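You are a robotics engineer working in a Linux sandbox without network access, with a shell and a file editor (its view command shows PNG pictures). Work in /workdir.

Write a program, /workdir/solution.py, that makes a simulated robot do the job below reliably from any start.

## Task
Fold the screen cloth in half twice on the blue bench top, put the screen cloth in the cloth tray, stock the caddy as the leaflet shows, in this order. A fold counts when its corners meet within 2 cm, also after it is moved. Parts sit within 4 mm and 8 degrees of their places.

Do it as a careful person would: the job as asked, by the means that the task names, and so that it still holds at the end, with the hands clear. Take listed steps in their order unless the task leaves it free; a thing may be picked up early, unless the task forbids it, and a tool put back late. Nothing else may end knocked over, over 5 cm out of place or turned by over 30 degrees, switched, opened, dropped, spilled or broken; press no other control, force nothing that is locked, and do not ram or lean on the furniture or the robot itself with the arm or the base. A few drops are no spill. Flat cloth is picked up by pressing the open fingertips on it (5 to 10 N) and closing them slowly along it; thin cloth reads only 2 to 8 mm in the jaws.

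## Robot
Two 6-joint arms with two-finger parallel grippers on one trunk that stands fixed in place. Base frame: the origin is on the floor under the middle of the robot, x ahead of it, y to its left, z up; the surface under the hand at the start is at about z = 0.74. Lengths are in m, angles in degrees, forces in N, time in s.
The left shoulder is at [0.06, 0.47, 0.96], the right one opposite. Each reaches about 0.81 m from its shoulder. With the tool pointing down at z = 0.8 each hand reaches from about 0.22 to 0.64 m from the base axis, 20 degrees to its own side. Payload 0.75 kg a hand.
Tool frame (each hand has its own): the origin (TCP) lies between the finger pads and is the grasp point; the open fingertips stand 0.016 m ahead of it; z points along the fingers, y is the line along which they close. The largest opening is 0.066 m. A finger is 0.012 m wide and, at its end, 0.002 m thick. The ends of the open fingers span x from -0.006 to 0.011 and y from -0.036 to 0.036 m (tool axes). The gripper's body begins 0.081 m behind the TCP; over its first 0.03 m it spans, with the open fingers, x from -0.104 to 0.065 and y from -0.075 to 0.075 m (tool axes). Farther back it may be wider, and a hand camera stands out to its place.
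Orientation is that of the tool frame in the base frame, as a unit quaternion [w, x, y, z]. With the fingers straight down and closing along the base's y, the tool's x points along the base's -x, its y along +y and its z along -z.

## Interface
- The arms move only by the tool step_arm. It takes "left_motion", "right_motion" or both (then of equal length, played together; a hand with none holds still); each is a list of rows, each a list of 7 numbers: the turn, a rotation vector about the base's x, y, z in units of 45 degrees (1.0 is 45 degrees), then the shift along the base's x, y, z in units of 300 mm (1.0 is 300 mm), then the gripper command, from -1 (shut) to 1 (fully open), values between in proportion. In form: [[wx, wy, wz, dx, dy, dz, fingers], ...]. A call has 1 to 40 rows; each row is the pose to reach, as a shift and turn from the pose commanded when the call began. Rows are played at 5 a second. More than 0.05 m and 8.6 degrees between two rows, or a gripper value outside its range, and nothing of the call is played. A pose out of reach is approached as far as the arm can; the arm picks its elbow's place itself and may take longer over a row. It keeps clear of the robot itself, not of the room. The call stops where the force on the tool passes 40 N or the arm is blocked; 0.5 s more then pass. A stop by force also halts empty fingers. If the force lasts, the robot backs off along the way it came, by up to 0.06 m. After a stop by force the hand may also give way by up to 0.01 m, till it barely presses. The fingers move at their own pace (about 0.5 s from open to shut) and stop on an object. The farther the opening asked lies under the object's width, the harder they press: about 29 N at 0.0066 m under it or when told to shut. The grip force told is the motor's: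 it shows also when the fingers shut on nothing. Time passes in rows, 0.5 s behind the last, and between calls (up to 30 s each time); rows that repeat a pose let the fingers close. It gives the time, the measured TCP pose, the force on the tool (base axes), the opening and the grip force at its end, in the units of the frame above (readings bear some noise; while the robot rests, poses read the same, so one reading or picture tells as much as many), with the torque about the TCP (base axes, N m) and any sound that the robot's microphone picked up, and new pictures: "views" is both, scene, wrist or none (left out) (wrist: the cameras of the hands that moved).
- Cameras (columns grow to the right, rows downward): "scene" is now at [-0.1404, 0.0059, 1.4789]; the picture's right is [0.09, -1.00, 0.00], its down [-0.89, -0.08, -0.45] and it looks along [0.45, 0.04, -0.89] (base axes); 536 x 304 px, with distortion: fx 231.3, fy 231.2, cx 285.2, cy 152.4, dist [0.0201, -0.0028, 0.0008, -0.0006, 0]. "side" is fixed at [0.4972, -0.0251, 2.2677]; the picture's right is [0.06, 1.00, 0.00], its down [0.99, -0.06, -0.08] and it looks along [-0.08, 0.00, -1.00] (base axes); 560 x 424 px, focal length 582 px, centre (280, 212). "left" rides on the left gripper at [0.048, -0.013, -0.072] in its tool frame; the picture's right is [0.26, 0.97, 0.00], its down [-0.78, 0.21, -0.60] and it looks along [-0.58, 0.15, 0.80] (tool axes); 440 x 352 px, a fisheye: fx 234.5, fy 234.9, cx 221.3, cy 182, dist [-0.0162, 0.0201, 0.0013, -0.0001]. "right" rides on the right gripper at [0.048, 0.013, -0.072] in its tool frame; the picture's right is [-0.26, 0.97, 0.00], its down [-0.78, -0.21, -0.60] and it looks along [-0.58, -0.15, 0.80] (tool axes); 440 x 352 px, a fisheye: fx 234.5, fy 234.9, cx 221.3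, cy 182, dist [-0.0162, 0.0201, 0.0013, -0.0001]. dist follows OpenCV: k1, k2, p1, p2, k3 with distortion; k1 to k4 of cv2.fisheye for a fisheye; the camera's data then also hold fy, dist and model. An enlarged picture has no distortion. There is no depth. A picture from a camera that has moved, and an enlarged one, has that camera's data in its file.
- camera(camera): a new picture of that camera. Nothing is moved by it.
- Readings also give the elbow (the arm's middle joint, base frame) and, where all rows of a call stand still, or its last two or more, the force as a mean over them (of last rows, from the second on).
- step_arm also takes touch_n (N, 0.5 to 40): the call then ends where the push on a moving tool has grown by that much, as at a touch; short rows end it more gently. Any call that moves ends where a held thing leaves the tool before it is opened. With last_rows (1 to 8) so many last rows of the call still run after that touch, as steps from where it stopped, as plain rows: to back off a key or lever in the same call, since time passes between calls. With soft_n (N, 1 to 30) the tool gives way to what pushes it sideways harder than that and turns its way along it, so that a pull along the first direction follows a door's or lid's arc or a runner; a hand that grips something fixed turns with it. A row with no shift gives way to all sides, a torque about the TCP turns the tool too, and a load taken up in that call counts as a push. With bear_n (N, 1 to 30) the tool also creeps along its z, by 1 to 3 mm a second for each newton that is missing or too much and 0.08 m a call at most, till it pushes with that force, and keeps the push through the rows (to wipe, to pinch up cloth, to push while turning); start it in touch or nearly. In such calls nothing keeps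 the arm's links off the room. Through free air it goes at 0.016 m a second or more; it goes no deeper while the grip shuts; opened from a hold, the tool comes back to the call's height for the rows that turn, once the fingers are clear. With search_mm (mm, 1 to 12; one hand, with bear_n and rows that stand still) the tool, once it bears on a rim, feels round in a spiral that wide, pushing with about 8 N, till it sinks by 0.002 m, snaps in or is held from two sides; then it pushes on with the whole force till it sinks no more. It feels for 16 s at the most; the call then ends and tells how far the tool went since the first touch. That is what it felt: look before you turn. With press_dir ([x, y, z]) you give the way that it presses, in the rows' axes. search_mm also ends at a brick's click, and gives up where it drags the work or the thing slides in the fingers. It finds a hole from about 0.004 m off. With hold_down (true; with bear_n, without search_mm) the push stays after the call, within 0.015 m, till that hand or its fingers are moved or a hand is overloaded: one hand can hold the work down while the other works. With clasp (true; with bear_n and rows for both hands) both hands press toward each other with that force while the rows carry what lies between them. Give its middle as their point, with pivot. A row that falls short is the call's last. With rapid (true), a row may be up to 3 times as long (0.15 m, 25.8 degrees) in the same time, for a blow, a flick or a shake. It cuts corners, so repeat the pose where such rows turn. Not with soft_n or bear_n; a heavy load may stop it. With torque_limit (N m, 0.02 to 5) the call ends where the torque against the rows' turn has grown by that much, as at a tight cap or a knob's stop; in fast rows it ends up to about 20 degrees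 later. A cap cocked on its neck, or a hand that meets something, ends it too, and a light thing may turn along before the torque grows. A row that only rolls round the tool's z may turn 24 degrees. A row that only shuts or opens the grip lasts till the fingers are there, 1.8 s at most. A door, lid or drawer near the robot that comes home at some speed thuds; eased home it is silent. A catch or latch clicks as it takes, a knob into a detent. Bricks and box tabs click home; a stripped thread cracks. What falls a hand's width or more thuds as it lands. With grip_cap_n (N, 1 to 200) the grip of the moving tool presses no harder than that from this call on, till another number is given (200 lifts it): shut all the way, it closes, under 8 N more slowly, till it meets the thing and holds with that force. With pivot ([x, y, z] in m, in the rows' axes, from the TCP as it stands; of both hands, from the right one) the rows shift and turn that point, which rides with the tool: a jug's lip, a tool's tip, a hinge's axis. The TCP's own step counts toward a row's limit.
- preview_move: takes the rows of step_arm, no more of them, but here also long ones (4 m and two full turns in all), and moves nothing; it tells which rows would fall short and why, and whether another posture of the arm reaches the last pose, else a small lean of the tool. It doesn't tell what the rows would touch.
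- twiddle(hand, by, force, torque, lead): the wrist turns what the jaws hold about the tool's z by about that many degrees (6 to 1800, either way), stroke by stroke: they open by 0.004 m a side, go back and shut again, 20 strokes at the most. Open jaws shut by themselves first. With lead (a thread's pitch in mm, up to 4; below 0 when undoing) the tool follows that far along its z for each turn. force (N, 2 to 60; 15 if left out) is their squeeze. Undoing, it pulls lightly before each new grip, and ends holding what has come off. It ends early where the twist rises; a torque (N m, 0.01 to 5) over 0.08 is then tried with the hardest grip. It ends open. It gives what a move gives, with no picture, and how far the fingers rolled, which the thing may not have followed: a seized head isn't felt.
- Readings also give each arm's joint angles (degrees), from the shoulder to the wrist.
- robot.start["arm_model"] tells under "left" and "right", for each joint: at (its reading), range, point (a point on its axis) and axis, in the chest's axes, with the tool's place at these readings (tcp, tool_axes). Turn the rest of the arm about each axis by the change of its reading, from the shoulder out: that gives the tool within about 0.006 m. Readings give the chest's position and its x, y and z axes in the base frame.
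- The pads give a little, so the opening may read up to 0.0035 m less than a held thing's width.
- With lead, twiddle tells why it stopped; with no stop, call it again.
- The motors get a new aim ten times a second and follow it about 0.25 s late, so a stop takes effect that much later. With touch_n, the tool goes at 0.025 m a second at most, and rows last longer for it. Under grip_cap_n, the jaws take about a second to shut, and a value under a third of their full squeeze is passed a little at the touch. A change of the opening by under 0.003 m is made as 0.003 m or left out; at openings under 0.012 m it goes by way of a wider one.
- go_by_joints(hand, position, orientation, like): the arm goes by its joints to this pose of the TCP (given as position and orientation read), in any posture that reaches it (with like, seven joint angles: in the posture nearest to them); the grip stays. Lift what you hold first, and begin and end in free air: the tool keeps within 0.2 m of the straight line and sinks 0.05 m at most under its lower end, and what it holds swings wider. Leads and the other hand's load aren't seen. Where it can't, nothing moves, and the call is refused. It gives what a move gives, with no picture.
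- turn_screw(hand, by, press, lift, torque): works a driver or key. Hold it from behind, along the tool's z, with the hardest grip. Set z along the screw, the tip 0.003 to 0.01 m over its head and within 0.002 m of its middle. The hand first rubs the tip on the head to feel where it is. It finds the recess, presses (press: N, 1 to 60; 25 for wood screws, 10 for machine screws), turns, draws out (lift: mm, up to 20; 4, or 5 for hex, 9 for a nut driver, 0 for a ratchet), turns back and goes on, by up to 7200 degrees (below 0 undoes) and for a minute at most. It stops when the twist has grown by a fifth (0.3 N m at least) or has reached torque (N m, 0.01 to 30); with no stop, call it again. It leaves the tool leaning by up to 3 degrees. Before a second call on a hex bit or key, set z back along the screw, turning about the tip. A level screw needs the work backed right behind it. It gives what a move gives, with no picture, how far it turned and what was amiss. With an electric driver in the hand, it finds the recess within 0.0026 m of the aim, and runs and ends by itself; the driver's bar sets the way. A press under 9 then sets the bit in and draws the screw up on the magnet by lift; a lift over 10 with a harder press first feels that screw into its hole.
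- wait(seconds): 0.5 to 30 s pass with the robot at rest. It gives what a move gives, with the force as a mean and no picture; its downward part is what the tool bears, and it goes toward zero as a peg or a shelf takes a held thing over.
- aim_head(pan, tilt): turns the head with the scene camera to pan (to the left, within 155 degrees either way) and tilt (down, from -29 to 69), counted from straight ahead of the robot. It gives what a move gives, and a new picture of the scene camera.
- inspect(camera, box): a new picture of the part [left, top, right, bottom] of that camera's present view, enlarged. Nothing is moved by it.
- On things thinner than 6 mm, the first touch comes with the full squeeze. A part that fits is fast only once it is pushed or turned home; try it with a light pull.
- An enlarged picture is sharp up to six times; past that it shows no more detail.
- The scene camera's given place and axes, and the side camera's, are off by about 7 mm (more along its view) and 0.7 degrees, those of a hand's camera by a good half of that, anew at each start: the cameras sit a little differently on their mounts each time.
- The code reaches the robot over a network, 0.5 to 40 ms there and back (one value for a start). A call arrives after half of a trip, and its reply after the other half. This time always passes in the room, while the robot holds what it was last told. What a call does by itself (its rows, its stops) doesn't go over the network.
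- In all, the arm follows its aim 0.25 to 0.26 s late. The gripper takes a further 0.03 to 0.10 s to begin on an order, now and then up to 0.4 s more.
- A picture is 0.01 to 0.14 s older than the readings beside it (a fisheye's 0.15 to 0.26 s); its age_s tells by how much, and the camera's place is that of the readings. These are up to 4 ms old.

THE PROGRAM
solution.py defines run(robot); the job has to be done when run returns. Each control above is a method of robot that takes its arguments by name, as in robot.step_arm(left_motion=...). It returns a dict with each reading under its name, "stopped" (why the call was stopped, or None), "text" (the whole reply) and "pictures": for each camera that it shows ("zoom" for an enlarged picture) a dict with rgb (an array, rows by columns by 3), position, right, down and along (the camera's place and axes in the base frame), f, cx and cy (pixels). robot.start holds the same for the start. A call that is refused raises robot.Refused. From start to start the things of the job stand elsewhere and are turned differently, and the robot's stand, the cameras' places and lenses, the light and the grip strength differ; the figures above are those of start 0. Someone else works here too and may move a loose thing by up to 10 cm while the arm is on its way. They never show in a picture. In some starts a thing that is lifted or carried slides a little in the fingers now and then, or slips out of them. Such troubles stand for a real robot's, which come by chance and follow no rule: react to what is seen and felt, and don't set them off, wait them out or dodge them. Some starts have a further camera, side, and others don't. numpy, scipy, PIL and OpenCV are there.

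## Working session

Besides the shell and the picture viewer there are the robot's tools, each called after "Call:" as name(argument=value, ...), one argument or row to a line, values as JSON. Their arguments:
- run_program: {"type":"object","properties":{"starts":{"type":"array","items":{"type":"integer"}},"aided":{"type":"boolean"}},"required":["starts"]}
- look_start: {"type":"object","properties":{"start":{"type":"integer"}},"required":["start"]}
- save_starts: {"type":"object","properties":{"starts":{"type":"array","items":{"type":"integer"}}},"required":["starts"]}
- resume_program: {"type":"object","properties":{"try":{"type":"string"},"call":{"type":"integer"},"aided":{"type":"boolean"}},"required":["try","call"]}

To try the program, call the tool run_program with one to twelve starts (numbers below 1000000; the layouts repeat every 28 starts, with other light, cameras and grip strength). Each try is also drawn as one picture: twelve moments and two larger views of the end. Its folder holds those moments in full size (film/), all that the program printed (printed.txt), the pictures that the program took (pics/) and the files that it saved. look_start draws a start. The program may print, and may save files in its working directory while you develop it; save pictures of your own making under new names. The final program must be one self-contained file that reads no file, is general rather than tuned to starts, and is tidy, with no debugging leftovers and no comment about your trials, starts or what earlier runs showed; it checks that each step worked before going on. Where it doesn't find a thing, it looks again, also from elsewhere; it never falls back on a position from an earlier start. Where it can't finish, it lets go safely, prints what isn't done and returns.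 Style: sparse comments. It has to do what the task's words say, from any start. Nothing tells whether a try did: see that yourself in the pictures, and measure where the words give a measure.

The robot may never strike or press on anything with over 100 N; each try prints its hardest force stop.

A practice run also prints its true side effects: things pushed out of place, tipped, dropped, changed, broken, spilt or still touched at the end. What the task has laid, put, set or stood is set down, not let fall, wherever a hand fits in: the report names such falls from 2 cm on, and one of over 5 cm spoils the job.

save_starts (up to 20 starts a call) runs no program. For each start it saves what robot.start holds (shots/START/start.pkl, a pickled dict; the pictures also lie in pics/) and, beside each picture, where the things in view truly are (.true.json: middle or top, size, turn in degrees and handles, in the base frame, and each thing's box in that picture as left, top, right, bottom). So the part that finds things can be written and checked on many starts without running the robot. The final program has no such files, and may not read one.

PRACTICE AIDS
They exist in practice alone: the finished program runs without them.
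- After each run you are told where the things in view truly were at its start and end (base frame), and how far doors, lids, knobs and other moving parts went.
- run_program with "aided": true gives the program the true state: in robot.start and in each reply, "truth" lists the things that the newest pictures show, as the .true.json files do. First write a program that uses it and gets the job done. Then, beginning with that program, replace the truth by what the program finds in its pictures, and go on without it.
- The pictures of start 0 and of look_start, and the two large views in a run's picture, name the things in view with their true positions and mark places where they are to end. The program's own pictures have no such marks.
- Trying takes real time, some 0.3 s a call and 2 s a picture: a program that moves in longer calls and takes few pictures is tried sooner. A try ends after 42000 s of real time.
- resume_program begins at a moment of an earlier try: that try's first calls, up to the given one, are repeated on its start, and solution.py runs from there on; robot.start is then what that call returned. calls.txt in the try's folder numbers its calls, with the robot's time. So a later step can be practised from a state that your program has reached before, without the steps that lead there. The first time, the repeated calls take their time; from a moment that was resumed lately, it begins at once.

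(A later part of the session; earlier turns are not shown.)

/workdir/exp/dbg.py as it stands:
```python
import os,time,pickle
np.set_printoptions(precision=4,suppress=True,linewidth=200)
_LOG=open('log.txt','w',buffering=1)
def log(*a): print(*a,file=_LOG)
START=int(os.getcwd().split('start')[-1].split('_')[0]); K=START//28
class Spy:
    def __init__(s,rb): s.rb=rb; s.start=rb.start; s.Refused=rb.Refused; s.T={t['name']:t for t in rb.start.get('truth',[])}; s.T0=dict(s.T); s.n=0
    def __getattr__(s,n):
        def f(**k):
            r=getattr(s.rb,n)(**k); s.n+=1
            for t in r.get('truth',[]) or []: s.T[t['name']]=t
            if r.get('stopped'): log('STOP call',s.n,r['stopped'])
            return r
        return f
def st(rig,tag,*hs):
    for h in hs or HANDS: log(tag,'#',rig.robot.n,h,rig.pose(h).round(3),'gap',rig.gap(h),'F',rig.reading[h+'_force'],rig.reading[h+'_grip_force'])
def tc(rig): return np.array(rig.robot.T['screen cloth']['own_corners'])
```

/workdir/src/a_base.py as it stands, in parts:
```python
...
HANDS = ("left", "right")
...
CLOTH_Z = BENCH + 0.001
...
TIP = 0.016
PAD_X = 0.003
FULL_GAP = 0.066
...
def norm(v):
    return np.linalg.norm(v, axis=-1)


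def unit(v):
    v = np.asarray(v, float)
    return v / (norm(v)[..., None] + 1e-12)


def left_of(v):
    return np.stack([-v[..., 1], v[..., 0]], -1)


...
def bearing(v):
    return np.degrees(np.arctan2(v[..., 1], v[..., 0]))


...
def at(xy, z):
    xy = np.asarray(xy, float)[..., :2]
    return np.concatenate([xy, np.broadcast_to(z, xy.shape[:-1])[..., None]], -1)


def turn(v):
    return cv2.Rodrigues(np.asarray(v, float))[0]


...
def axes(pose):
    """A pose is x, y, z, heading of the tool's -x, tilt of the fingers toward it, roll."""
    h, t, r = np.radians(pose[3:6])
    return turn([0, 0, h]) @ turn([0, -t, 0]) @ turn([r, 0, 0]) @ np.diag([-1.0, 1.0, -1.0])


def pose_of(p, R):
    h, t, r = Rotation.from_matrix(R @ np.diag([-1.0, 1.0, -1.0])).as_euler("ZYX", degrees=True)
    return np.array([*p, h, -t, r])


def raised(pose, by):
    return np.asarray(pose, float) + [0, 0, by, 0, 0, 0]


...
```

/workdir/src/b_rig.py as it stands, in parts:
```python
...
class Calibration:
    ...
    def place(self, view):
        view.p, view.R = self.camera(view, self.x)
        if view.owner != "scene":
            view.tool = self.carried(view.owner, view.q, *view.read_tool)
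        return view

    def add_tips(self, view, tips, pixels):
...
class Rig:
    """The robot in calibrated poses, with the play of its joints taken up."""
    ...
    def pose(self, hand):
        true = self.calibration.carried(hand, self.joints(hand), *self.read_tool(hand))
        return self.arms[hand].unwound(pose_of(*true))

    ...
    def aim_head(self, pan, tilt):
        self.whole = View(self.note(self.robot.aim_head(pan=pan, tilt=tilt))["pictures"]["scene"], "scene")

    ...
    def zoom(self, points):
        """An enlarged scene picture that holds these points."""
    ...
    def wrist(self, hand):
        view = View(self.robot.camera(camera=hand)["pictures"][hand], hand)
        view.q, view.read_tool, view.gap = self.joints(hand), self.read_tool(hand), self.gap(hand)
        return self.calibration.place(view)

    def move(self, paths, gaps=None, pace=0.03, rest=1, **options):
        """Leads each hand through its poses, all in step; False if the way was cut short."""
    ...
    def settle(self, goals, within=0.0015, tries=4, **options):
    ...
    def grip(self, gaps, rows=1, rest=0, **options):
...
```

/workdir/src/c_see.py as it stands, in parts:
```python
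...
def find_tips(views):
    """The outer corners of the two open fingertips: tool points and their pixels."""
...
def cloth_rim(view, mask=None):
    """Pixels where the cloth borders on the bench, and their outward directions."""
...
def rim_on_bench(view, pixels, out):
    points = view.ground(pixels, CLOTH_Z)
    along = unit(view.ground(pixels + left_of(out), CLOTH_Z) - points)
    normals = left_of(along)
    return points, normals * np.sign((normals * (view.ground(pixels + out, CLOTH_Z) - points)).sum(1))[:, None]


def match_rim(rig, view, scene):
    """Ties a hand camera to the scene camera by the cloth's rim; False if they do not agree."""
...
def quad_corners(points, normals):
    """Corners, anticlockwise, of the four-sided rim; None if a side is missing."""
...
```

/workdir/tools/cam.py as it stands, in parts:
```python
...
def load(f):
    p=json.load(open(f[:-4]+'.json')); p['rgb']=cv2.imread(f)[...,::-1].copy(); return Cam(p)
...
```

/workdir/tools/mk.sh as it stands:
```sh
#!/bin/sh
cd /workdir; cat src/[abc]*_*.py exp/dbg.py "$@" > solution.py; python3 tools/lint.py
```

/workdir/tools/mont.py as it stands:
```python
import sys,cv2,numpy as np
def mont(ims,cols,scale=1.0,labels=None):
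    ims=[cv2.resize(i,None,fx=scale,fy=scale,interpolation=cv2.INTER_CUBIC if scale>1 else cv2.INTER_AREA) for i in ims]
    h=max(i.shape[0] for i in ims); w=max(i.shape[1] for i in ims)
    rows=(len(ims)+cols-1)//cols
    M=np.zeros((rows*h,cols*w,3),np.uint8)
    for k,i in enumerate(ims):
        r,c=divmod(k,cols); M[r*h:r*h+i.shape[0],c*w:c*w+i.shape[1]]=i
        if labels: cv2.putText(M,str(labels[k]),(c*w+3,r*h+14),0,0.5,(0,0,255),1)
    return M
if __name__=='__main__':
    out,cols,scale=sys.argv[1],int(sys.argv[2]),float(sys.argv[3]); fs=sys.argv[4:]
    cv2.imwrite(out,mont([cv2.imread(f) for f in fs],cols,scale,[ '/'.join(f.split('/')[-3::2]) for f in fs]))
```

```bash
cd /workdir
cat > exp/com.py <<'EOF'
PARK={'left':np.array([0.35,0.52,1.04,0,0,0]),'right':np.array([0.32,-0.6,1.04,0,0,0])}
def box(c,r,z=0.74): return at(np.asarray(c)[:2]+np.array([[r,r],[r,-r],[-r,r],[-r,-r]]),z)
def corners_now(rig,scene):
    rig.calibration.place(scene); return quad_corners(*rim_on_bench(scene,*cloth_rim(scene)))
def tip_pose(xy,z,heading,lean=(0,0)):
    R=turn([*np.radians(lean),0])@axes([0,0,0,heading,0,0]); return pose_of(at(xy,z)-R@[PAD_X,0,TIP],R)
def prepare(rig):
    rig.move(PARK,{h:FULL_GAP for h in HANDS},pace=0.04); rig.aim_head(0,50)
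    c=np.array(rig.robot.T0['screen cloth']['centre'][:2]); scene=rig.zoom(box(c,0.19)); V={h:[] for h in HANDS}
    for side,z,tw in((0.17,0.97,-25),(0.15,0.90,30)):
        g={}
        for h,s in(('left',1),('right',-1)):
            a=rig.arms[h]; xy=np.array([c[0]-0.08,c[1]+s*side]); d=xy-a.shoulder[:2]; xy=a.shoulder[:2]+unit(d)*min(norm(d),0.55)
            g[h]=np.array([*xy,z,bearing(c-xy)+s*tw,0,0])
        rig.move(g,rest=3,pace=0.04)
        for h in HANDS: V[h].append(rig.wrist(h))
    for h in HANDS:
        rig.calibration.add_tips(V[h][-1],*find_tips(V[h]))
        for v in V[h]: log(h,match_rim(rig,v,scene))
    C=corners_now(rig,scene); T=tc(rig)[:,:2]
    log('corner err',np.array([C[norm(C-t).argmin()]-t for t in T]).ravel()*1000)
    return scene,np.array([C[norm(C-t).argmin()] for t in T])
def pinch(rig,poses,gap,F=4):
    rig.move({h:raised(p,0.03) for h,p in poses.items()},{h:gap for h in poses})
    rig.move({h:raised(p,0.005) for h,p in poses.items()},pace=0.012)
    rig.settle({h:raised(p,0.004) for h,p in poses.items()})
    rig.grip({h:gap for h in poses},rows=5,bear_n=F,press_dir=[0,0,-1]); st(rig,'bear',*poses)
    rig.grip({h:0.0 for h in poses},rows=5,rest=1,bear_n=F,press_dir=[0,0,-1]); st(rig,'shut',*poses)
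def shot(rig,tag,c,r,z=0.75):
    v=rig.zoom(box(c,r,z)); cv2.imwrite('s_%s.png'%tag,v.rgb[...,::-1].astype(np.uint8)); return v
def wshot(rig,tag,h):
    v=rig.wrist(h); cv2.imwrite('s_%s.png'%tag,v.rgb[...,::-1].astype(np.uint8)); return v
EOF
cat > exp/e5.py <<'EOF'
def run(robot):
    style,gap,tl=[('par',0.04,0),('perp',0.04,0),('diag',0.04,0),('par',0.04,35),('perp',0.04,35),('diag',0.04,35)][K]
    rig=Rig(Spy(robot)); t0=time.time()
    scene,C=prepare(rig); m=0.009
    P={};OFF={}
    for h,i,j,f in(('left',0,1,3),('right',1,0,2)):
        e,s=unit(C[j]-C[i]),unit(C[f]-C[i])
        if style=='par': a,b_,hd=gap/2+m,0.006+m,bearing(s)
        if style=='perp': a,b_,hd=0.006+m,gap/2+m,bearing(e)
        if style=='diag': a=b_=(gap/2+0.006)*0.707+m; hd=bearing(e-s)
        P[h]=tip_pose(C[i]+e*a+s*b_,CLOTH_Z,hd); OFF[h]=(a,b_); P[h][3]=hd
    e=unit(C[1]-C[0]); s=left_of(e)
    span=norm(C[1]-C[0])-2*OFF['left'][0]-{'par':gap,'perp':0,'diag':gap*.5}[style]
    rig.move({h:raised(p,0.12) for h,p in P.items()})
    pinch(rig,P,gap)
    mid=(C[0]+C[1])/2+s*OFF['left'][1]
    def both(mid,z,e=e,tl=0): return {h:tip_pose(mid+e*sg*span/2,z,P[h][3],-e*tl) for h,sg in(('left',-1),('right',1))}
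    rig.move(both(mid,0.78),pace=0.012); st(rig,'lift')
    wshot(rig,'a','left')
    fold=mid+s*(0.29-mid[0])
    rig.move(both(fold-s*0.05,0.86),pace=0.015)
    rig.move(both(fold+s*0.03,0.865),pace=0.015,rest=2); shot(rig,'b',fold+s*0.05,0.19,0.78); T=tc(rig); log(T)
    D=(C-np.array(rig.robot.T0['screen cloth']['own_corners'])[:,:2]).mean(0)
    far=(T[2,:2]+T[3,:2])/2+D; e2=unit(T[2,:2]-T[3,:2]); s2=left_of(e2); end=far-s2*0.025
    rig.move(both(end-s2*0.03,0.80,e2,tl),pace=0.012)
    rig.move(both(end,0.752,e2,tl),pace=0.01); st(rig,'end')
    shot(rig,'c',end-s2*0.05,0.17); log(tc(rig))
    wshot(rig,'d','left')
    rig.grip({h:gap+0.01 for h in HANDS},rows=3); wshot(rig,'e','left')
    rig.move(both(end+s2*0.01,0.81,e2,tl),pace=0.012)
    rig.move({h:raised(rig.pose(h),0.12) for h in HANDS}); rig.move(PARK,pace=0.04)
    shot(rig,'f',end-s2*0.05,0.15); T=tc(rig); log(T)
    print(style,gap,tl,'err',(T[0]-T[3])*1000,(T[1]-T[2])*1000,round(time.time()-t0))
EOF
tools/mk.sh exp/com.py exp/e5.py
```

```text
(no output)
```

Call:
run_program(
  starts=[22,50,78,106,134,162],
  aided=true,
)

```text
start 22: the program ran to its end; ended at 57 s after 31 calls; force stops 0; side effects: none; picture: runs/011_start22/film.png
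truly, at the start (base frame, m): screen cloth middle [0.412, 0.011, 0.741], its own corners [[0.261, 0.159, 0.741], [0.263, -0.139, 0.741], [0.562, -0.132, 0.742], [0.558, 0.157, 0.741]], 99% lying open; blue bench top top [0.585, -0.025, 0.74], turned -90.0 degrees; cloth tray inside top [0.435, 0.31, 0.744], turned -90.0 degrees; cleaning caddy middle [0.577, -0.285, 0.754], turned -97.0 degrees; solvent bottle middle [0.511, -0.472, 0.793], turned 170.0 degrees; screen spray middle [0.366, -0.189, 0.794], turned -3.0 degrees; finger cot tube middle [0.316, -0.332, 0.775], turned 171.0 degrees; air blower middle [0.382, -0.337, 0.794], turned 148.0 degrees; swab tube middle [0.463, -0.348, 0.783], turned 85.0 degrees; lens brush middle [0.312, -0.475, 0.78], turned 7.0 degrees; inspection torch middle [0.297, -0.263, 0.782], turned -175.0 degrees; sticker tub middle [0.367, -0.267, 0.769], turned 161.0 degrees; cloth tray middle [0.435, 0.31, 0.752], turned -90.0 degrees
truly, at the end (base frame, m): screen cloth middle [0.418, 0.014, 0.743], its own corners [[0.421, 0.147, 0.744], [0.432, -0.107, 0.744], [0.476, -0.133, 0.742], [0.463, 0.163, 0.741]], 42% lying open; blue bench top top [0.585, -0.025, 0.74], turned -90.0 degrees; cloth tray inside top [0.435, 0.31, 0.744], turned -90.0 degrees; cleaning caddy middle [0.577, -0.285, 0.754], turned -97.0 degrees; solvent bottle middle [0.511, -0.472, 0.793], turned 170.0 degrees; screen spray middle [0.366, -0.189, 0.794], turned -3.0 degrees; finger cot tube middle [0.316, -0.332, 0.775], turned 171.0 degrees; air blower middle [0.382, -0.337, 0.794], turned 148.0 degrees; swab tube middle [0.463, -0.348, 0.783], turned 85.0 degrees; lens brush middle [0.312, -0.475, 0.78], turned 7.0 degrees; inspection torch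 middle [0.297, -0.263, 0.782], turned -175.0 degrees; sticker tub middle [0.367, -0.267, 0.769], turned 161.0 degrees; cloth tray middle [0.435, 0.31, 0.752], turned -90.0 degrees
par 0.04 0 err [-42. -16.   3.] [-44.  26.   2.] 118

start 50: the program ran to its end; ended at 44 s after 30 calls; force stops 0; side effects: none; picture: runs/011_start50/film.png
truly, at the start (base frame, m): screen cloth middle [0.412, 0.011, 0.741], its own corners [[0.261, 0.159, 0.741], [0.263, -0.139, 0.741], [0.562, -0.132, 0.742], [0.558, 0.157, 0.741]], 99% lying open; blue bench top top [0.585, -0.025, 0.74], turned -90.0 degrees; cloth tray inside top [0.435, 0.31, 0.744], turned -90.0 degrees; cleaning caddy middle [0.577, -0.285, 0.754], turned -97.0 degrees; solvent bottle middle [0.511, -0.472, 0.793], turned 170.0 degrees; screen spray middle [0.366, -0.189, 0.794], turned -3.0 degrees; finger cot tube middle [0.316, -0.332, 0.775], turned 171.0 degrees; air blower middle [0.382, -0.337, 0.794], turned 148.0 degrees; swab tube middle [0.463, -0.348, 0.783], turned 85.0 degrees; lens brush middle [0.312, -0.475, 0.78], turned 7.0 degrees; inspection torch middle [0.297, -0.263, 0.782], turned -175.0 degrees; sticker tub middle [0.367, -0.267, 0.769], turned 161.0 degrees; cloth tray middle [0.435, 0.31, 0.752], turned -90.0 degrees; leaflet middle [0.811, -0.232, 0.873], turned -87.0 degrees
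truly, at the end (base frame, m): screen cloth middle [0.379, 0.009, 0.742], its own corners [[0.409, 0.157, 0.746], [0.404, -0.139, 0.747], [0.44, -0.139, 0.742], [0.442, 0.155, 0.741]], 46% lying open; blue bench top top [0.585, -0.025, 0.74], turned -90.0 degrees; cloth tray inside top [0.435, 0.31, 0.744], turned -90.0 degrees; cleaning caddy middle [0.577, -0.285, 0.754], turned -97.0 degrees; solvent bottle middle [0.511, -0.472, 0.793], turned 170.0 degrees; screen spray middle [0.366, -0.189, 0.794], turned -3.0 degrees; finger cot tube middle [0.316, -0.332, 0.775], turned 171.0 degrees; air blower middle [0.382, -0.337, 0.794], turned 148.0 degrees; swab tube middle [0.463, -0.348, 0.783], turned 85.0 degrees; lens brush middle [0.312, -0.475, 0.78], turned 7.0 degrees; inspection torch middle [0.297, -0.263, 0.782], turned -175.0 degrees; sticker tub middle [0.367, -0.267, 0.769], turned 161.0 degrees; cloth tray middle [0.435, 0.31, 0.752], turned -90.0 degrees
perp 0.04 0 err [-33.   2.   5.] [-36.   0.   5.] 80

start 78: the program ran to its end; ended at 60 s after 32 calls; force stops 0; side effects: none; picture: runs/011_start78/film.png
truly, at the start (base frame, m): screen cloth middle [0.412, 0.011, 0.741], its own corners [[0.261, 0.159, 0.741], [0.263, -0.139, 0.741], [0.562, -0.132, 0.742], [0.558, 0.157, 0.741]], 99% lying open; blue bench top top [0.585, -0.025, 0.74], turned -90.0 degrees; cloth tray inside top [0.435, 0.31, 0.744], turned -90.0 degrees; cleaning caddy middle [0.577, -0.285, 0.754], turned -97.0 degrees; solvent bottle middle [0.511, -0.472, 0.793], turned 170.0 degrees; screen spray middle [0.366, -0.189, 0.794], turned -3.0 degrees; finger cot tube middle [0.316, -0.332, 0.775], turned 171.0 degrees; air blower middle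 [0.382, -0.337, 0.794], turned 148.0 degrees; swab tube middle [0.463, -0.348, 0.783], turned 85.0 degrees; lens brush middle [0.312, -0.475, 0.78], turned 7.0 degrees; inspection torch middle [0.297, -0.263, 0.782], turned -175.0 degrees; sticker tub middle [0.367, -0.267, 0.769], turned 161.0 degrees; cloth tray middle [0.435, 0.31, 0.752], turned -90.0 degrees
truly, at the end (base frame, m): screen cloth middle [0.384, 0.052, 0.747], its own corners [[0.409, 0.173, 0.75], [0.249, -0.025, 0.741], [0.519, -0.082, 0.741], [0.444, 0.199, 0.741]], 59% lying open; blue bench top top [0.585, -0.025, 0.74], turned -90.0 degrees; cloth tray inside top [0.435, 0.31, 0.744], turned -90.0 degrees; cleaning caddy middle [0.577, -0.285, 0.754], turned -97.0 degrees; solvent bottle middle [0.511, -0.472, 0.793], turned 170.0 degrees; screen spray middle [0.366, -0.189, 0.794], turned -3.0 degrees; finger cot tube middle [0.316, -0.332, 0.775], turned 171.0 degrees; air blower middle [0.382, -0.337, 0.794], turned 148.0 degrees; swab tube middle [0.463, -0.348, 0.783], turned 85.0 degrees; lens brush middle [0.312, -0.475, 0.78], turned 7.0 degrees; inspection torch middle [0.297, -0.263, 0.782], turned -175.0 degrees; sticker tub middle [0.367, -0.267, 0.769], turned 161.0 degrees; cloth tray middle [0.435, 0.31, 0.752], turned -90.0 degrees
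diag 0.04 0 err [-35. -26.   9.] [-270.   57.    0.] 118

start 106: the program ran to its end; ended at 52 s after 31 calls; force stops 0; side effects: none; picture: runs/011_start106/film.png
truly, at the start (base frame, m): screen cloth middle [0.412, 0.011, 0.741], its own corners [[0.261, 0.159, 0.741], [0.263, -0.139, 0.741], [0.562, -0.132, 0.742], [0.558, 0.157, 0.741]], 99% lying open; blue bench top top [0.585, -0.025, 0.74], turned -90.0 degrees; cloth tray inside top [0.435, 0.31, 0.744], turned -90.0 degrees; cleaning caddy middle [0.577, -0.285, 0.754], turned -97.0 degrees; solvent bottle middle [0.511, -0.472, 0.793], turned 170.0 degrees; screen spray middle [0.366, -0.189, 0.794], turned -3.0 degrees; finger cot tube middle [0.316, -0.332, 0.775], turned 171.0 degrees; air blower middle [0.382, -0.336, 0.794], turned 148.0 degrees; swab tube middle [0.463, -0.348, 0.783], turned 85.0 degrees; lens brush middle [0.313, -0.475, 0.78], turned 7.0 degrees; inspection torch middle [0.297, -0.263, 0.782], turned -175.0 degrees; sticker tub middle [0.367, -0.267, 0.769], turned 161.0 degrees; cloth tray middle [0.435, 0.31, 0.752], turned -90.0 degrees
truly, at the end (base frame, m): screen cloth middle [0.397, 0.045, 0.746], its own corners [[0.419, 0.176, 0.743], [0.247, -0.03, 0.741], [0.522, -0.093, 0.741], [0.458, 0.198, 0.741]], 61% lying open; blue bench top top [0.585, -0.025, 0.74], turned -90.0 degrees; cloth tray inside top [0.435, 0.31, 0.744], turned -90.0 degrees; cleaning caddy middle [0.577, -0.285, 0.754], turned -97.0 degrees; solvent bottle middle [0.511, -0.472, 0.793], turned 170.0 degrees; screen spray middle [0.366, -0.189, 0.794], turned -3.0 degrees; finger cot tube middle [0.316, -0.332, 0.775], turned 171.0 degrees; air blower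 middle [0.382, -0.336, 0.794], turned 148.0 degrees; swab tube middle [0.463, -0.348, 0.783], turned 85.0 degrees; lens brush middle [0.313, -0.475, 0.78], turned 7.0 degrees; inspection torch middle [0.297, -0.263, 0.782], turned -175.0 degrees; sticker tub middle [0.367, -0.267, 0.769], turned 161.0 degrees; cloth tray middle [0.435, 0.31, 0.752], turned -90.0 degrees
par 0.04 35 err [-39. -22.   2.] [-275.   63.    0.] 93

start 134: the program ran to its end; ended at 47 s after 33 calls; force stops 0; side effects: none; picture: runs/011_start134/film.png
truly, at the start (base frame, m): screen cloth middle [0.412, 0.011, 0.741], its own corners [[0.261, 0.159, 0.741], [0.263, -0.139, 0.741], [0.562, -0.132, 0.742], [0.558, 0.157, 0.741]], 99% lying open; blue bench top top [0.585, -0.025, 0.74], turned -90.0 degrees; cloth tray inside top [0.435, 0.31, 0.744], turned -90.0 degrees; cleaning caddy middle [0.577, -0.285, 0.754], turned -97.0 degrees; solvent bottle middle [0.511, -0.472, 0.793], turned 170.0 degrees; screen spray middle [0.366, -0.189, 0.794], turned -3.0 degrees; finger cot tube middle [0.316, -0.332, 0.775], turned 171.0 degrees; air blower middle [0.382, -0.336, 0.794], turned 148.0 degrees; swab tube middle [0.463, -0.348, 0.783], turned 85.0 degrees; lens brush middle [0.313, -0.475, 0.78], turned 7.0 degrees; inspection torch middle [0.297, -0.263, 0.782], turned -175.0 degrees; sticker tub middle [0.367, -0.267, 0.769], turned 161.0 degrees; cloth tray middle [0.435, 0.31, 0.752], turned -90.0 degrees
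truly, at the end (base frame, m): screen cloth middle [0.411, 0.011, 0.741], its own corners [[0.261, 0.16, 0.741], [0.261, -0.138, 0.741], [0.56, -0.134, 0.742], [0.558, 0.156, 0.741]], 100% lying open; blue bench top top [0.585, -0.025, 0.74], turned -90.0 degrees; cloth tray inside top [0.435, 0.31, 0.744], turned -90.0 degrees; cleaning caddy middle [0.577, -0.285, 0.754], turned -97.0 degrees; solvent bottle middle [0.511, -0.472, 0.793], turned 170.0 degrees; screen spray middle [0.366, -0.189, 0.794], turned -3.0 degrees; finger cot tube middle [0.316, -0.332, 0.775], turned 171.0 degrees; air blower middle [0.382, -0.336, 0.794], turned 148.0 degrees; swab tube middle [0.463, -0.348, 0.783], turned 85.0 degrees; lens brush middle [0.313, -0.475, 0.78], turned 7.0 degrees; inspection torch middle [0.297, -0.263, 0.782], turned -175.0 degrees; sticker tub middle [0.367, -0.267, 0.769], turned 161.0 degrees; cloth tray middle [0.435, 0.31, 0.752], turned -90.0 degrees
perp 0.04 35 err [-297.    4.    0.] [-299.   -4.   -1.] 50

start 162: the program ran to its end; ended at 47 s after 30 calls; force stops 0; side effects: none; picture: runs/011_start162/film.png
truly, at the start (base frame, m): screen cloth middle [0.412, 0.011, 0.741], its own corners [[0.261, 0.159, 0.741], [0.263, -0.139, 0.741], [0.562, -0.132, 0.742], [0.558, 0.157, 0.741]], 99% lying open; blue bench top top [0.585, -0.025, 0.74], turned -90.0 degrees; cloth tray inside top [0.435, 0.31, 0.744], turned -90.0 degrees; cleaning caddy middle [0.577, -0.285, 0.754], turned -97.0 degrees; solvent bottle middle [0.511, -0.472, 0.793], turned 170.0 degrees; screen spray middle [0.366, -0.189, 0.794], turned -3.0 degrees; finger cot tube middle [0.316, -0.332, 0.775], turned 171.0 degrees; air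 blower middle [0.382, -0.337, 0.794], turned 148.0 degrees; swab tube middle [0.463, -0.348, 0.783], turned 85.0 degrees; lens brush middle [0.312, -0.475, 0.78], turned 7.0 degrees; inspection torch middle [0.297, -0.263, 0.782], turned -175.0 degrees; sticker tub middle [0.367, -0.267, 0.769], turned 161.0 degrees; cloth tray middle [0.435, 0.31, 0.752], turned -90.0 degrees
truly, at the end (base frame, m): screen cloth middle [0.384, -0.048, 0.747], its own corners [[0.225, 0.022, 0.741], [0.407, -0.162, 0.744], [0.461, -0.189, 0.742], [0.5, 0.105, 0.741]], 64% lying open; blue bench top top [0.585, -0.025, 0.74], turned -90.0 degrees; cloth tray inside top [0.435, 0.31, 0.744], turned -90.0 degrees; cleaning caddy middle [0.577, -0.285, 0.754], turned -97.0 degrees; solvent bottle middle [0.511, -0.472, 0.793], turned 170.0 degrees; screen spray middle [0.366, -0.189, 0.794], turned -3.0 degrees; finger cot tube middle [0.316, -0.332, 0.775], turned 171.0 degrees; air blower middle [0.382, -0.337, 0.794], turned 148.0 degrees; swab tube middle [0.463, -0.348, 0.783], turned 85.0 degrees; lens brush middle [0.312, -0.475, 0.78], turned 7.0 degrees; inspection torch middle [0.297, -0.263, 0.782], turned -175.0 degrees; sticker tub middle [0.367, -0.267, 0.769], turned 161.0 degrees; cloth tray middle [0.435, 0.31, 0.752], turned -90.0 degrees
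diag 0.04 35 err [-275.  -83.    0.] [-54.  27.   2.] 69
```

```bash
cd /workdir && for s in 22 50 78 106 134 162; do echo $s; grep -E "corner|bear|shut|lift|STOP|end" runs/011_start$s/log.txt | cut -c1-140; done; python3 tools/mont.py v/a.png 4 0.9 runs/011_start22/s_{c,f,d,e}.png runs/011_start50/s_{c,f,d,e}.png runs/011_start106/s_{c,f,d,e}.png  runs/011_start78/s_{c,f,d,e}.png
```

```text
22
corner err [-0.957   0.9277  0.4071 -0.5569  1.275   0.4273 -0.1905  0.8894]
bear # 15 left [ 0.279  0.129  0.759 -0.119  0.255 -0.399] gap 0.04 F [-4.3, 8.3, 9.0] 0.5
bear # 15 right [ 0.281 -0.11   0.761  1.398  0.043  0.088] gap 0.0398 F [-2.1, -6.6, 7.6] 0.1
STOP call 16 stopped in row 4 (left hand): the held thing left the tool; the commanded pose is now the measured one
shut # 16 left [ 0.279  0.12   0.76  -0.229  0.607 -1.657] gap 0.0084 F [0.0, 0.0, 0.2] 1.2
shut # 16 right [ 0.279 -0.101  0.762  1.392  0.284  1.459] gap 0.0084 F [-1.8, -1.9, 0.1] 1.3
lift # 17 left [ 0.279  0.115  0.791  0.241 -0.281  0.651] gap 0.0022 F [-0.2, 2.6, -7.2] 30.2
lift # 17 right [ 0.282 -0.094  0.797  1.675 -0.015 -0.577] gap 0.0025 F [0.3, -1.7, -8.4] 13.5
end # 23 left [ 0.444  0.117  0.766 -0.31   0.013 -0.327] gap 0.0022 F [-11.8, 11.1, 3.0] 30.0
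end # 23 right [ 0.451 -0.086  0.767  1.538  0.023  0.476] gap 0.0025 F [-12.8, -11.7, 3.9] 13.1
50
corner err [ 0.0602  0.2687  0.6513 -2.2942  1.9554 -1.7929  1.6093 -0.3827]
bear # 14 left [  0.291   0.141   0.76  -89.46   -0.006   0.198] gap 0.04 F [-3.6, 7.6, 8.2] 0.3
bear # 14 right [ 0.293 -0.123  0.761 90.527 -0.18  -0.249] gap 0.0402 F [-4.0, -4.6, 9.4] 0.7
shut # 15 left [  0.293   0.139   0.76  -89.462   0.318   0.687] gap 0.0024 F [-1.5, 3.0, 9.6] 15.1
shut # 15 right [ 0.295 -0.122  0.761 90.527  0.224 -0.494] gap 0.0024 F [-2.7, -3.8, 11.0] 18.4
lift # 16 left [  0.288   0.145   0.79  -89.615  -0.822  -0.605] gap 0.0024 F [1.0, -3.4, -7.4] 14.4
lift # 16 right [ 0.289 -0.125  0.79  90.639 -0.895  0.503] gap 0.0024 F [-0.3, -0.6, -7.1] 18.8
end # 22 left [  0.417   0.14    0.767 -89.75    0.114  -0.001] gap 0.0024 F [-9.9, 8.3, 4.4] 15.1
end # 22 right [ 0.416 -0.126  0.767 90.113  0.095 -0.078] gap 0.0024 F [-10.0, -9.0, 5.1] 18.4
78
corner err [-4.2398  4.0208 -0.7932  1.2514  0.1163  4.8982 -3.0583  6.1281]
bear # 16 left [   0.282    0.134    0.761 -134.245    0.031    0.146] gap 0.0398 F [2.4, -4.2, 6.6] 0.8
bear # 16 right [  0.288  -0.103   0.761 136.608   0.148  -0.869] gap 0.04 F [-3.9, -5.8, 4.7] 0.0
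shut # 17 left [   0.283    0.133    0.761 -134.35    -0.158    0.597] gap 0.002 F [-0.5, 1.7, 8.7] 30.1
shut # 17 right [  0.289  -0.101   0.759 136.607   0.107  -1.379] gap 0.0 F [-0.5, -2.2, 10.9] 13.7
lift # 18 left [   0.28     0.128    0.788 -134.34    -0.313   -1.204] gap 0.002 F [-0.4, 2.2, -7.8] 30.1
lift # 18 right [  0.282  -0.106   0.779 136.635  -0.495   2.329] gap 0.0 F [-1.5, -1.8, -7.5] 13.4
end # 24 left [   0.423    0.162    0.768 -134.683    0.139    0.17 ] gap 0.002 F [-11.1, 6.7, 4.3] 29.8
end # 24 right [  0.482  -0.053   0.767 136.403   0.125   0.089] gap 0.0 F [-19.9, -18.0, 2.6] 13.7
106
corner err [-0.3111 -0.4196  1.2985 -0.2105  0.732   1.1758 -0.6973  0.2695]
bear # 15 left [ 0.279  0.128  0.759 -0.169 -0.072 -0.239] gap 0.04 F [-7.5, 10.5, 11.1] 0.3
bear # 15 right [ 0.285 -0.105  0.761  1.721  0.602  1.057] gap 0.04 F [-2.8, -4.7, 3.2] 0.0
shut # 16 left [ 0.281  0.125  0.759 -0.283  0.154 -0.929] gap 0.0025 F [-1.9, 0.1, 9.8] 17.5
shut # 16 right [ 0.286 -0.103  0.757  1.604  1.171  1.286] gap 0.0 F [-2.1, -4.1, 7.7] 2.3
lift # 17 left [ 0.276  0.113  0.789 -0.489 -0.49   0.813] gap 0.0025 F [-0.5, 3.4, -7.9] 17.6
lift # 17 right [ 0.277 -0.097  0.777  1.6   -1.382 -1.44 ] gap 0.0 F [-1.5, -1.8, -7.1] 1.9
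end # 23 left [  0.431   0.139   0.801  -2.091 -34.476  -9.385] gap 0.0025 F [-20.5, 11.4, 2.3] 17.6
end # 23 right [  0.406  -0.11    0.798  -1.457 -34.71   -7.151] gap 0.0 F [7.6, 7.3, 2.5] 1.7
134
corner err [-0.6989 -0.2926  3.1599 -0.8602  2.822   2.4986 -0.8031  2.1128]
bear # 17 left [  0.294   0.137   0.76  -88.87    1.294   0.99 ] gap 0.04 F [-0.7, 2.1, 2.0] 0.1
bear # 17 right [ 0.297 -0.117  0.76  91.125  0.588 -0.453] gap 0.04 F [-1.3, -1.4, 1.0] 0.1
shut # 18 left [  0.295   0.134   0.759 -88.964   1.863   1.225] gap 0.0 F [-3.9, 6.4, 8.6] 25.7
shut # 18 right [ 0.298 -0.115  0.758 91.294  1.145 -1.029] gap 0.0 F [-3.3, -4.8, 5.8] 26.0
lift # 19 left [  0.287   0.145   0.781 -88.933  -1.082  -0.842] gap 0.0 F [4.6, -5.7, -8.1] 26.0
lift # 19 right [ 0.289 -0.128  0.779 91.073 -1.653  1.368] gap 0.0 F [0.2, 1.1, -6.4] 25.9
end # 25 left [  0.47    0.167   0.81  -88.327  -0.054 -34.919] gap 0.0 F [-7.1, 4.1, 2.7] 25.3
end # 25 right [ 0.459 -0.155  0.806 89.987  1.102 35.017] gap 0.0 F [-4.7, -2.5, 2.9] 25.6
162
corner err [-3.3983  1.1805 -2.3136 -0.7003 -1.6287  0.0759 -2.4833  0.776 ]
bear # 14 left [   0.283    0.13     0.76  -134.872   -0.078    0.193] gap 0.0403 F [-3.4, 4.8, 10.1] 1.5
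bear # 14 right [  0.287  -0.109   0.759 136.119   0.066   0.012] gap 0.0403 F [-6.6, -8.7, 13.0] 1.6
STOP call 15 stopped in row 2 (right hand): the held thing left the tool; the commanded pose is now the measured one
shut # 15 left [   0.284    0.13     0.76  -134.664    0.227    0.315] gap 0.0241 F [0.0, 0.4, 2.9] 0.0
shut # 15 right [  0.288  -0.109   0.76  135.757   0.217  -0.049] gap 0.0244 F [-1.8, -3.4, 1.7] 0.1
lift # 16 left [   0.283    0.12     0.798 -134.901   -0.197   -0.011] gap 0.0 F [-1.0, 3.4, -7.0] 25.7
lift # 16 right [  0.283  -0.103   0.79  136.235  -0.357   1.075] gap 0.0021 F [-0.7, -0.6, -7.0] 33.2
end # 22 left [   0.415    0.114    0.791 -129.011   20.052  -29.577] gap 0.0 F [-14.4, 11.1, 3.4] 25.9
end # 22 right [  0.43   -0.146   0.79  129.525  28.604  22.552] gap 0.0021 F [-19.5, -12.6, 3.4] 33.0
```

View /workdir/v/a.png

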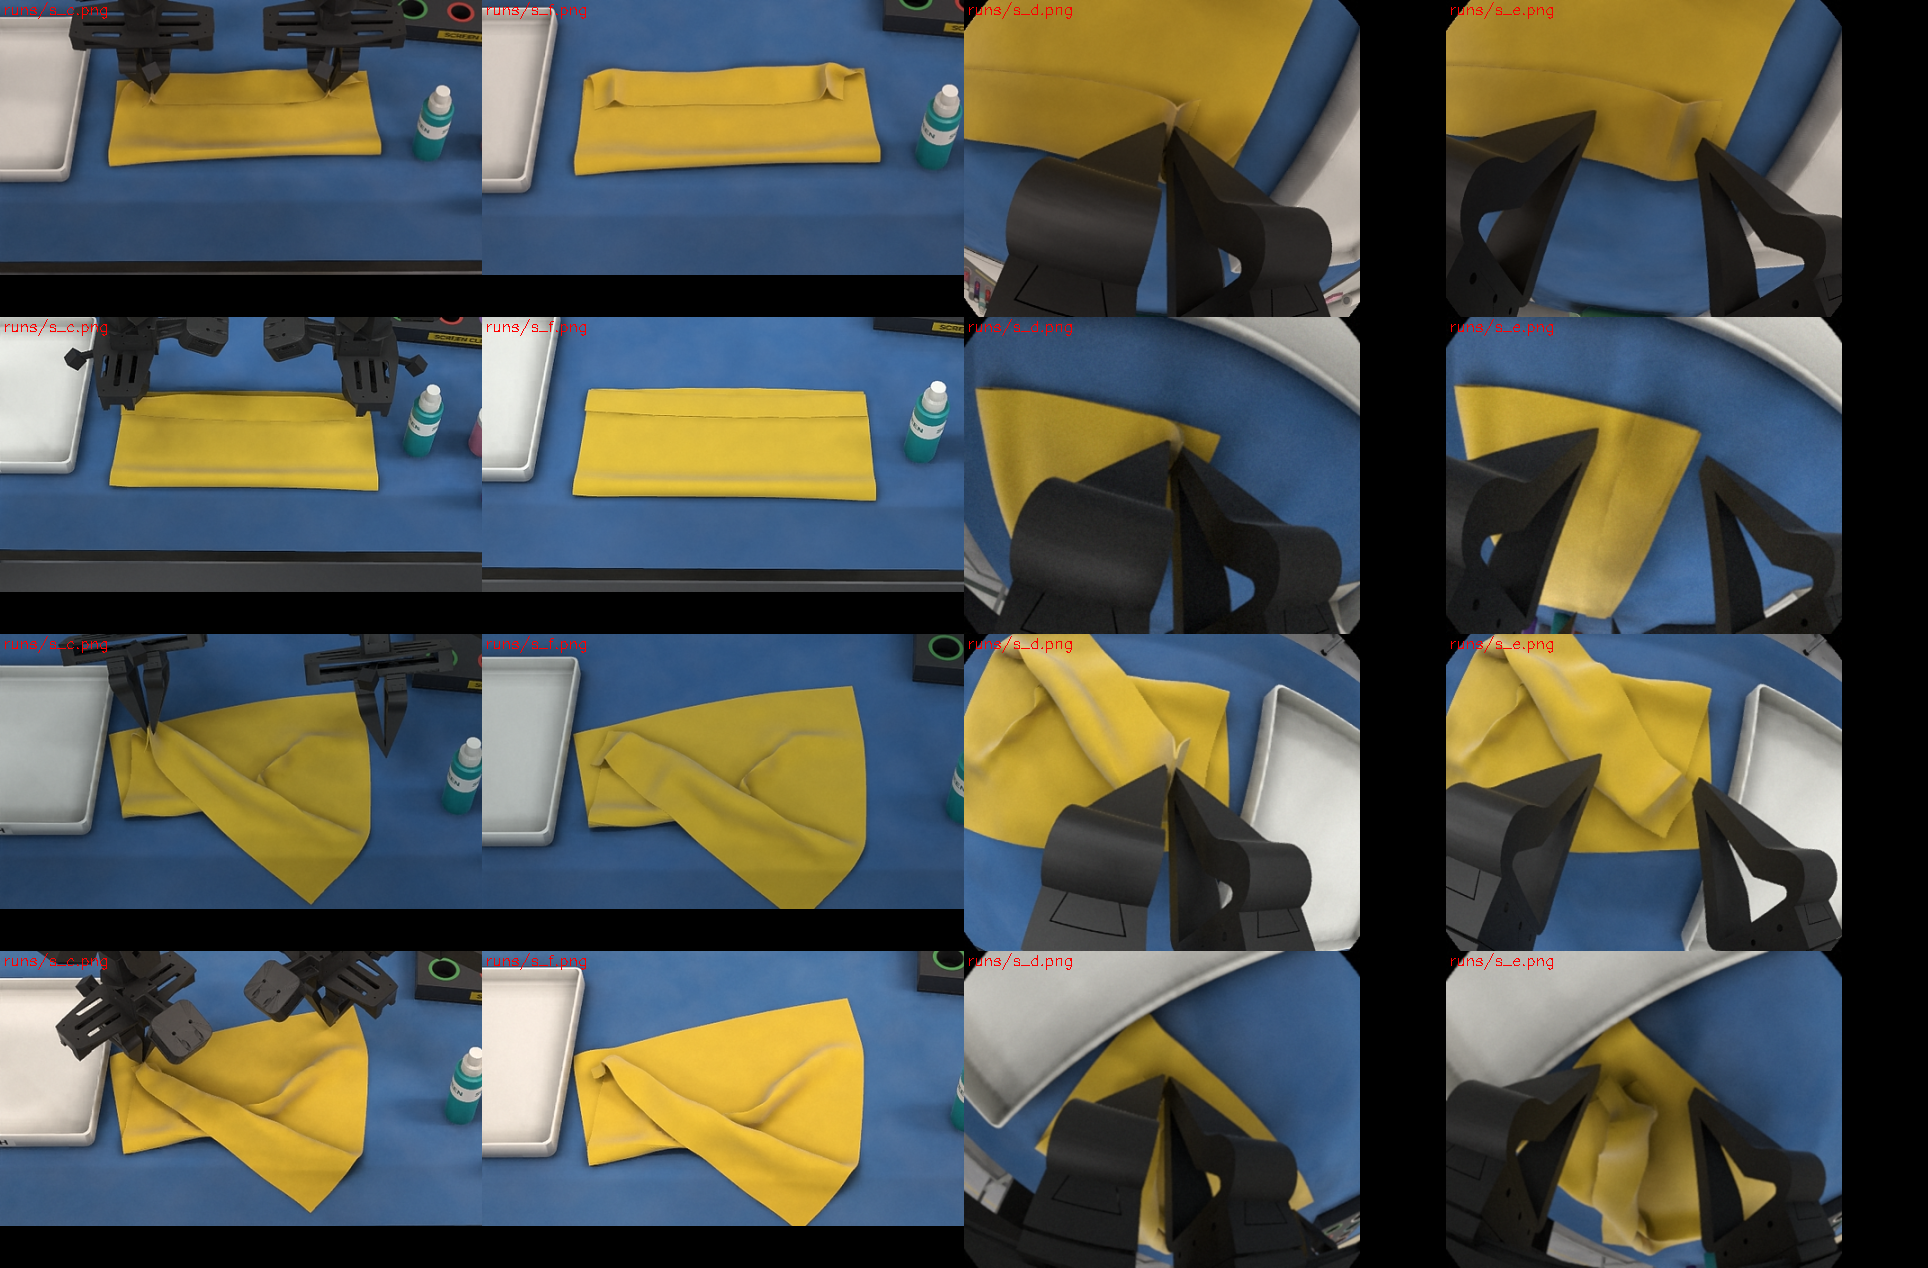

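```bash
cd /workdir
cat > tools/tab2.py <<'EOF'
import json,glob,numpy as np
np.set_printoptions(precision=2,suppress=True,linewidth=200)
def truth(s):
    T={}
    for f in glob.glob(f'/workdir/shots/{s}/pics/*.true.json'):
        d=json.load(open(f)); d=d if isinstance(d,list) else d.get('things',d.get('truth'))
        for t in d: T[t['name']]=t
    return T
if __name__=='__main__':
  for s in range(28):
    T=truth(s); C=np.array(T['screen cloth']['own_corners'])[:,:2]; c=C.mean(0)
    L=(C[0]+C[3])/2; R=(C[1]+C[2])/2; e=(R-L)/np.linalg.norm(R-L); L=L+e*.016; R=R-e*.016
    P=[(np.linalg.norm(np.array(t['centre'][:2])-R),n) for n,t in T.items() if n.split()[-1] in('bottle','spray','tube','blower','brush','torch','tub')]
    b=T['blue bench top']; bc=b.get('centre',b.get('top')); tr=T['cloth tray']['centre']; ca=T['cleaning caddy']['centre']
    ymax=max(t['centre'][1] for n,t in T.items() if n.split()[-1] in('bottle','spray','tube','blower','brush','torch','tub'))
    print(s,'c',c,'yaw %3.0f'%(np.degrees(np.arctan2(e[1],e[0]))+90),'reach L %.2f R %.2f'%(np.linalg.norm(L-[.06,.47]),np.linalg.norm(R-[.06,-.47])),'part %.3f'%min(P)[0],'ymax %.2f'%ymax,'edge %.2f'%(bc[0]-.345),'tray',np.array(tr[:2]),'caddy',np.array(ca[:2]))
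EOF
python3 tools/tab2.py
```

```text
Traceback (most recent call last):
  File "/workdir/tools/tab2.py", line 14, in <module>
    b=T['blue bench top']; bc=b.get('centre',b.get('top')); tr=T['cloth tray']['centre']; ca=T['cleaning caddy']['centre']
                                                               ~^^^^^^^^^^^^^^
KeyError: 'cloth tray'
```

```bash
cd /workdir && sed -i "s/tr=T\['cloth tray'\]\['centre'\]; ca=T\['cleaning caddy'\]\['centre'\]/g=lambda n:(lambda t:t.get('centre',t.get('top',[0,0])))(T.get(n,{})); tr=g('cloth tray inside'); ca=g('cleaning caddy')/" tools/tab2.py && python3 tools/tab2.py
```

```text
0 c [0.46 0.05] yaw   1 reach L 0.49 R 0.56 part 0.074 ymax -0.14 edge 0.24 tray [0.43 0.36] caddy [ 0.56 -0.33]
1 c [0.45 0.07] yaw   9 reach L 0.46 R 0.58 part 0.123 ymax -0.14 edge 0.24 tray [0.43 0.36] caddy [ 0.59 -0.25]
2 c [ 0.48 -0.01] yaw   8 reach L 0.53 R 0.55 part 0.142 ymax -0.21 edge 0.24 tray [0.43 0.31] caddy [ 0.58 -0.28]
3 c [0.46 0.02] yaw   2 reach L 0.51 R 0.54 part 0.147 ymax -0.21 edge 0.24 tray [0.43 0.31] caddy [ 0.55 -0.33]
4 c [0.41 0.16] yaw   4 reach L 0.38 R 0.62 part 0.091 ymax -0.03 edge 0.19 tray [0.39 0.46] caddy [ 0.47 -0.24]
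5 c [ 0.52 -0.01] yaw   1 reach L 0.58 R 0.57 part 0.070 ymax -0.20 edge 0.29 tray [0.48 0.31] caddy [ 0.6  -0.39]
6 c [0.44 0.12] yaw   2 reach L 0.44 R 0.60 part 0.080 ymax -0.07 edge 0.24 tray [0.43 0.41] caddy [ 0.52 -0.25]
7 c [0.42 0.01] yaw   8 reach L 0.47 R 0.52 part 0.125 ymax -0.19 edge 0.19 tray [0.39 0.31] caddy [ 0.49 -0.4 ]
8 c [0.48 0.1 ] yaw  -1 reach L 0.49 R 0.61 part 0.077 ymax -0.09 edge 0.24 tray [0.43 0.41] caddy [ 0.58 -0.25]
9 c [0.48 0.06] yaw  -3 reach L 0.51 R 0.58 part 0.137 ymax -0.11 edge 0.24 tray [0.43 0.36] caddy [ 0.51 -0.41]
10 c [0.43 0.12] yaw  10 reach L 0.41 R 0.60 part 0.118 ymax -0.04 edge 0.24 tray [0.43 0.41] caddy [ 0.55 -0.3 ]
11 c [0.39 0.2 ] yaw   4 reach L 0.35 R 0.64 part 0.193 ymax -0.01 edge 0.19 tray [0.39 0.51] caddy [ 0.42 -0.05]
12 c [0.35 0.15] yaw   3 reach L 0.34 R 0.57 part 0.067 ymax -0.04 edge 0.19 tray [0.39 0.46] caddy [ 0.51 -0.13]
13 c [0.43 0.15] yaw  13 reach L 0.39 R 0.63 part 0.154 ymax -0.08 edge 0.19 tray [0.39 0.46] caddy [ 0.47 -0.17]
14 c [0.37 0.15] yaw  11 reach L 0.34 R 0.60 part 0.076 ymax -0.01 edge 0.19 tray [0.39 0.46] caddy [ 0.51 -0.21]
15 c [0.47 0.06] yaw   3 reach L 0.49 R 0.57 part 0.130 ymax -0.14 edge 0.24 tray [0.43 0.36] caddy [ 0.58 -0.28]
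16 c [0.41 0.09] yaw   5 reach L 0.42 R 0.56 part 0.072 ymax -0.10 edge 0.24 tray [0.43 0.41] caddy [ 0.53 -0.37]
17 c [0.4  0.07] yaw  -1 reach L 0.43 R 0.53 part 0.094 ymax -0.14 edge 0.19 tray [0.39 0.36] caddy [ 0.52 -0.41]
18 c [0.49 0.11] yaw   2 reach L 0.48 R 0.62 part 0.106 ymax -0.11 edge 0.24 tray [0.43 0.41] caddy [ 0.57 -0.26]
19 c [0.41 0.12] yaw   6 reach L 0.40 R 0.58 part 0.110 ymax -0.10 edge 0.24 tray [0.43 0.41] caddy [ 0.55 -0.31]
20 c [0.37 0.07] yaw  -1 reach L 0.41 R 0.51 part 0.105 ymax -0.15 edge 0.19 tray [0.39 0.36] caddy [ 0.47 -0.26]
21 c [0.41 0.21] yaw   6 reach L 0.36 R 0.66 part 0.096 ymax -0.01 edge 0.19 tray [0.39 0.51] caddy [ 0.53 -0.12]
22 c [0.41 0.01] yaw   1 reach L 0.48 R 0.50 part 0.084 ymax -0.19 edge 0.24 tray [0.43 0.31] caddy [ 0.58 -0.28]
23 c [0.46 0.1 ] yaw   4 reach L 0.46 R 0.60 part 0.102 ymax -0.08 edge 0.24 tray [0.43 0.41] caddy [ 0.56 -0.22]
24 c [0.42 0.12] yaw   7 reach L 0.41 R 0.59 part 0.091 ymax -0.08 edge 0.24 tray [0.43 0.41] caddy [ 0.52 -0.22]
25 c [0.44 0.02] yaw   0 reach L 0.49 R 0.52 part 0.109 ymax -0.15 edge 0.19 tray [0.39 0.36] caddy [ 0.48 -0.25]
26 c [0.48 0.06] yaw   4 reach L 0.50 R 0.59 part 0.129 ymax -0.11 edge 0.29 tray [0.48 0.36] caddy [ 0.6  -0.38]
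27 c [0.39 0.07] yaw  11 reach L 0.41 R 0.54 part 0.142 ymax -0.17 edge 0.19 tray [0.39 0.36] caddy [ 0.49 -0.27]
```

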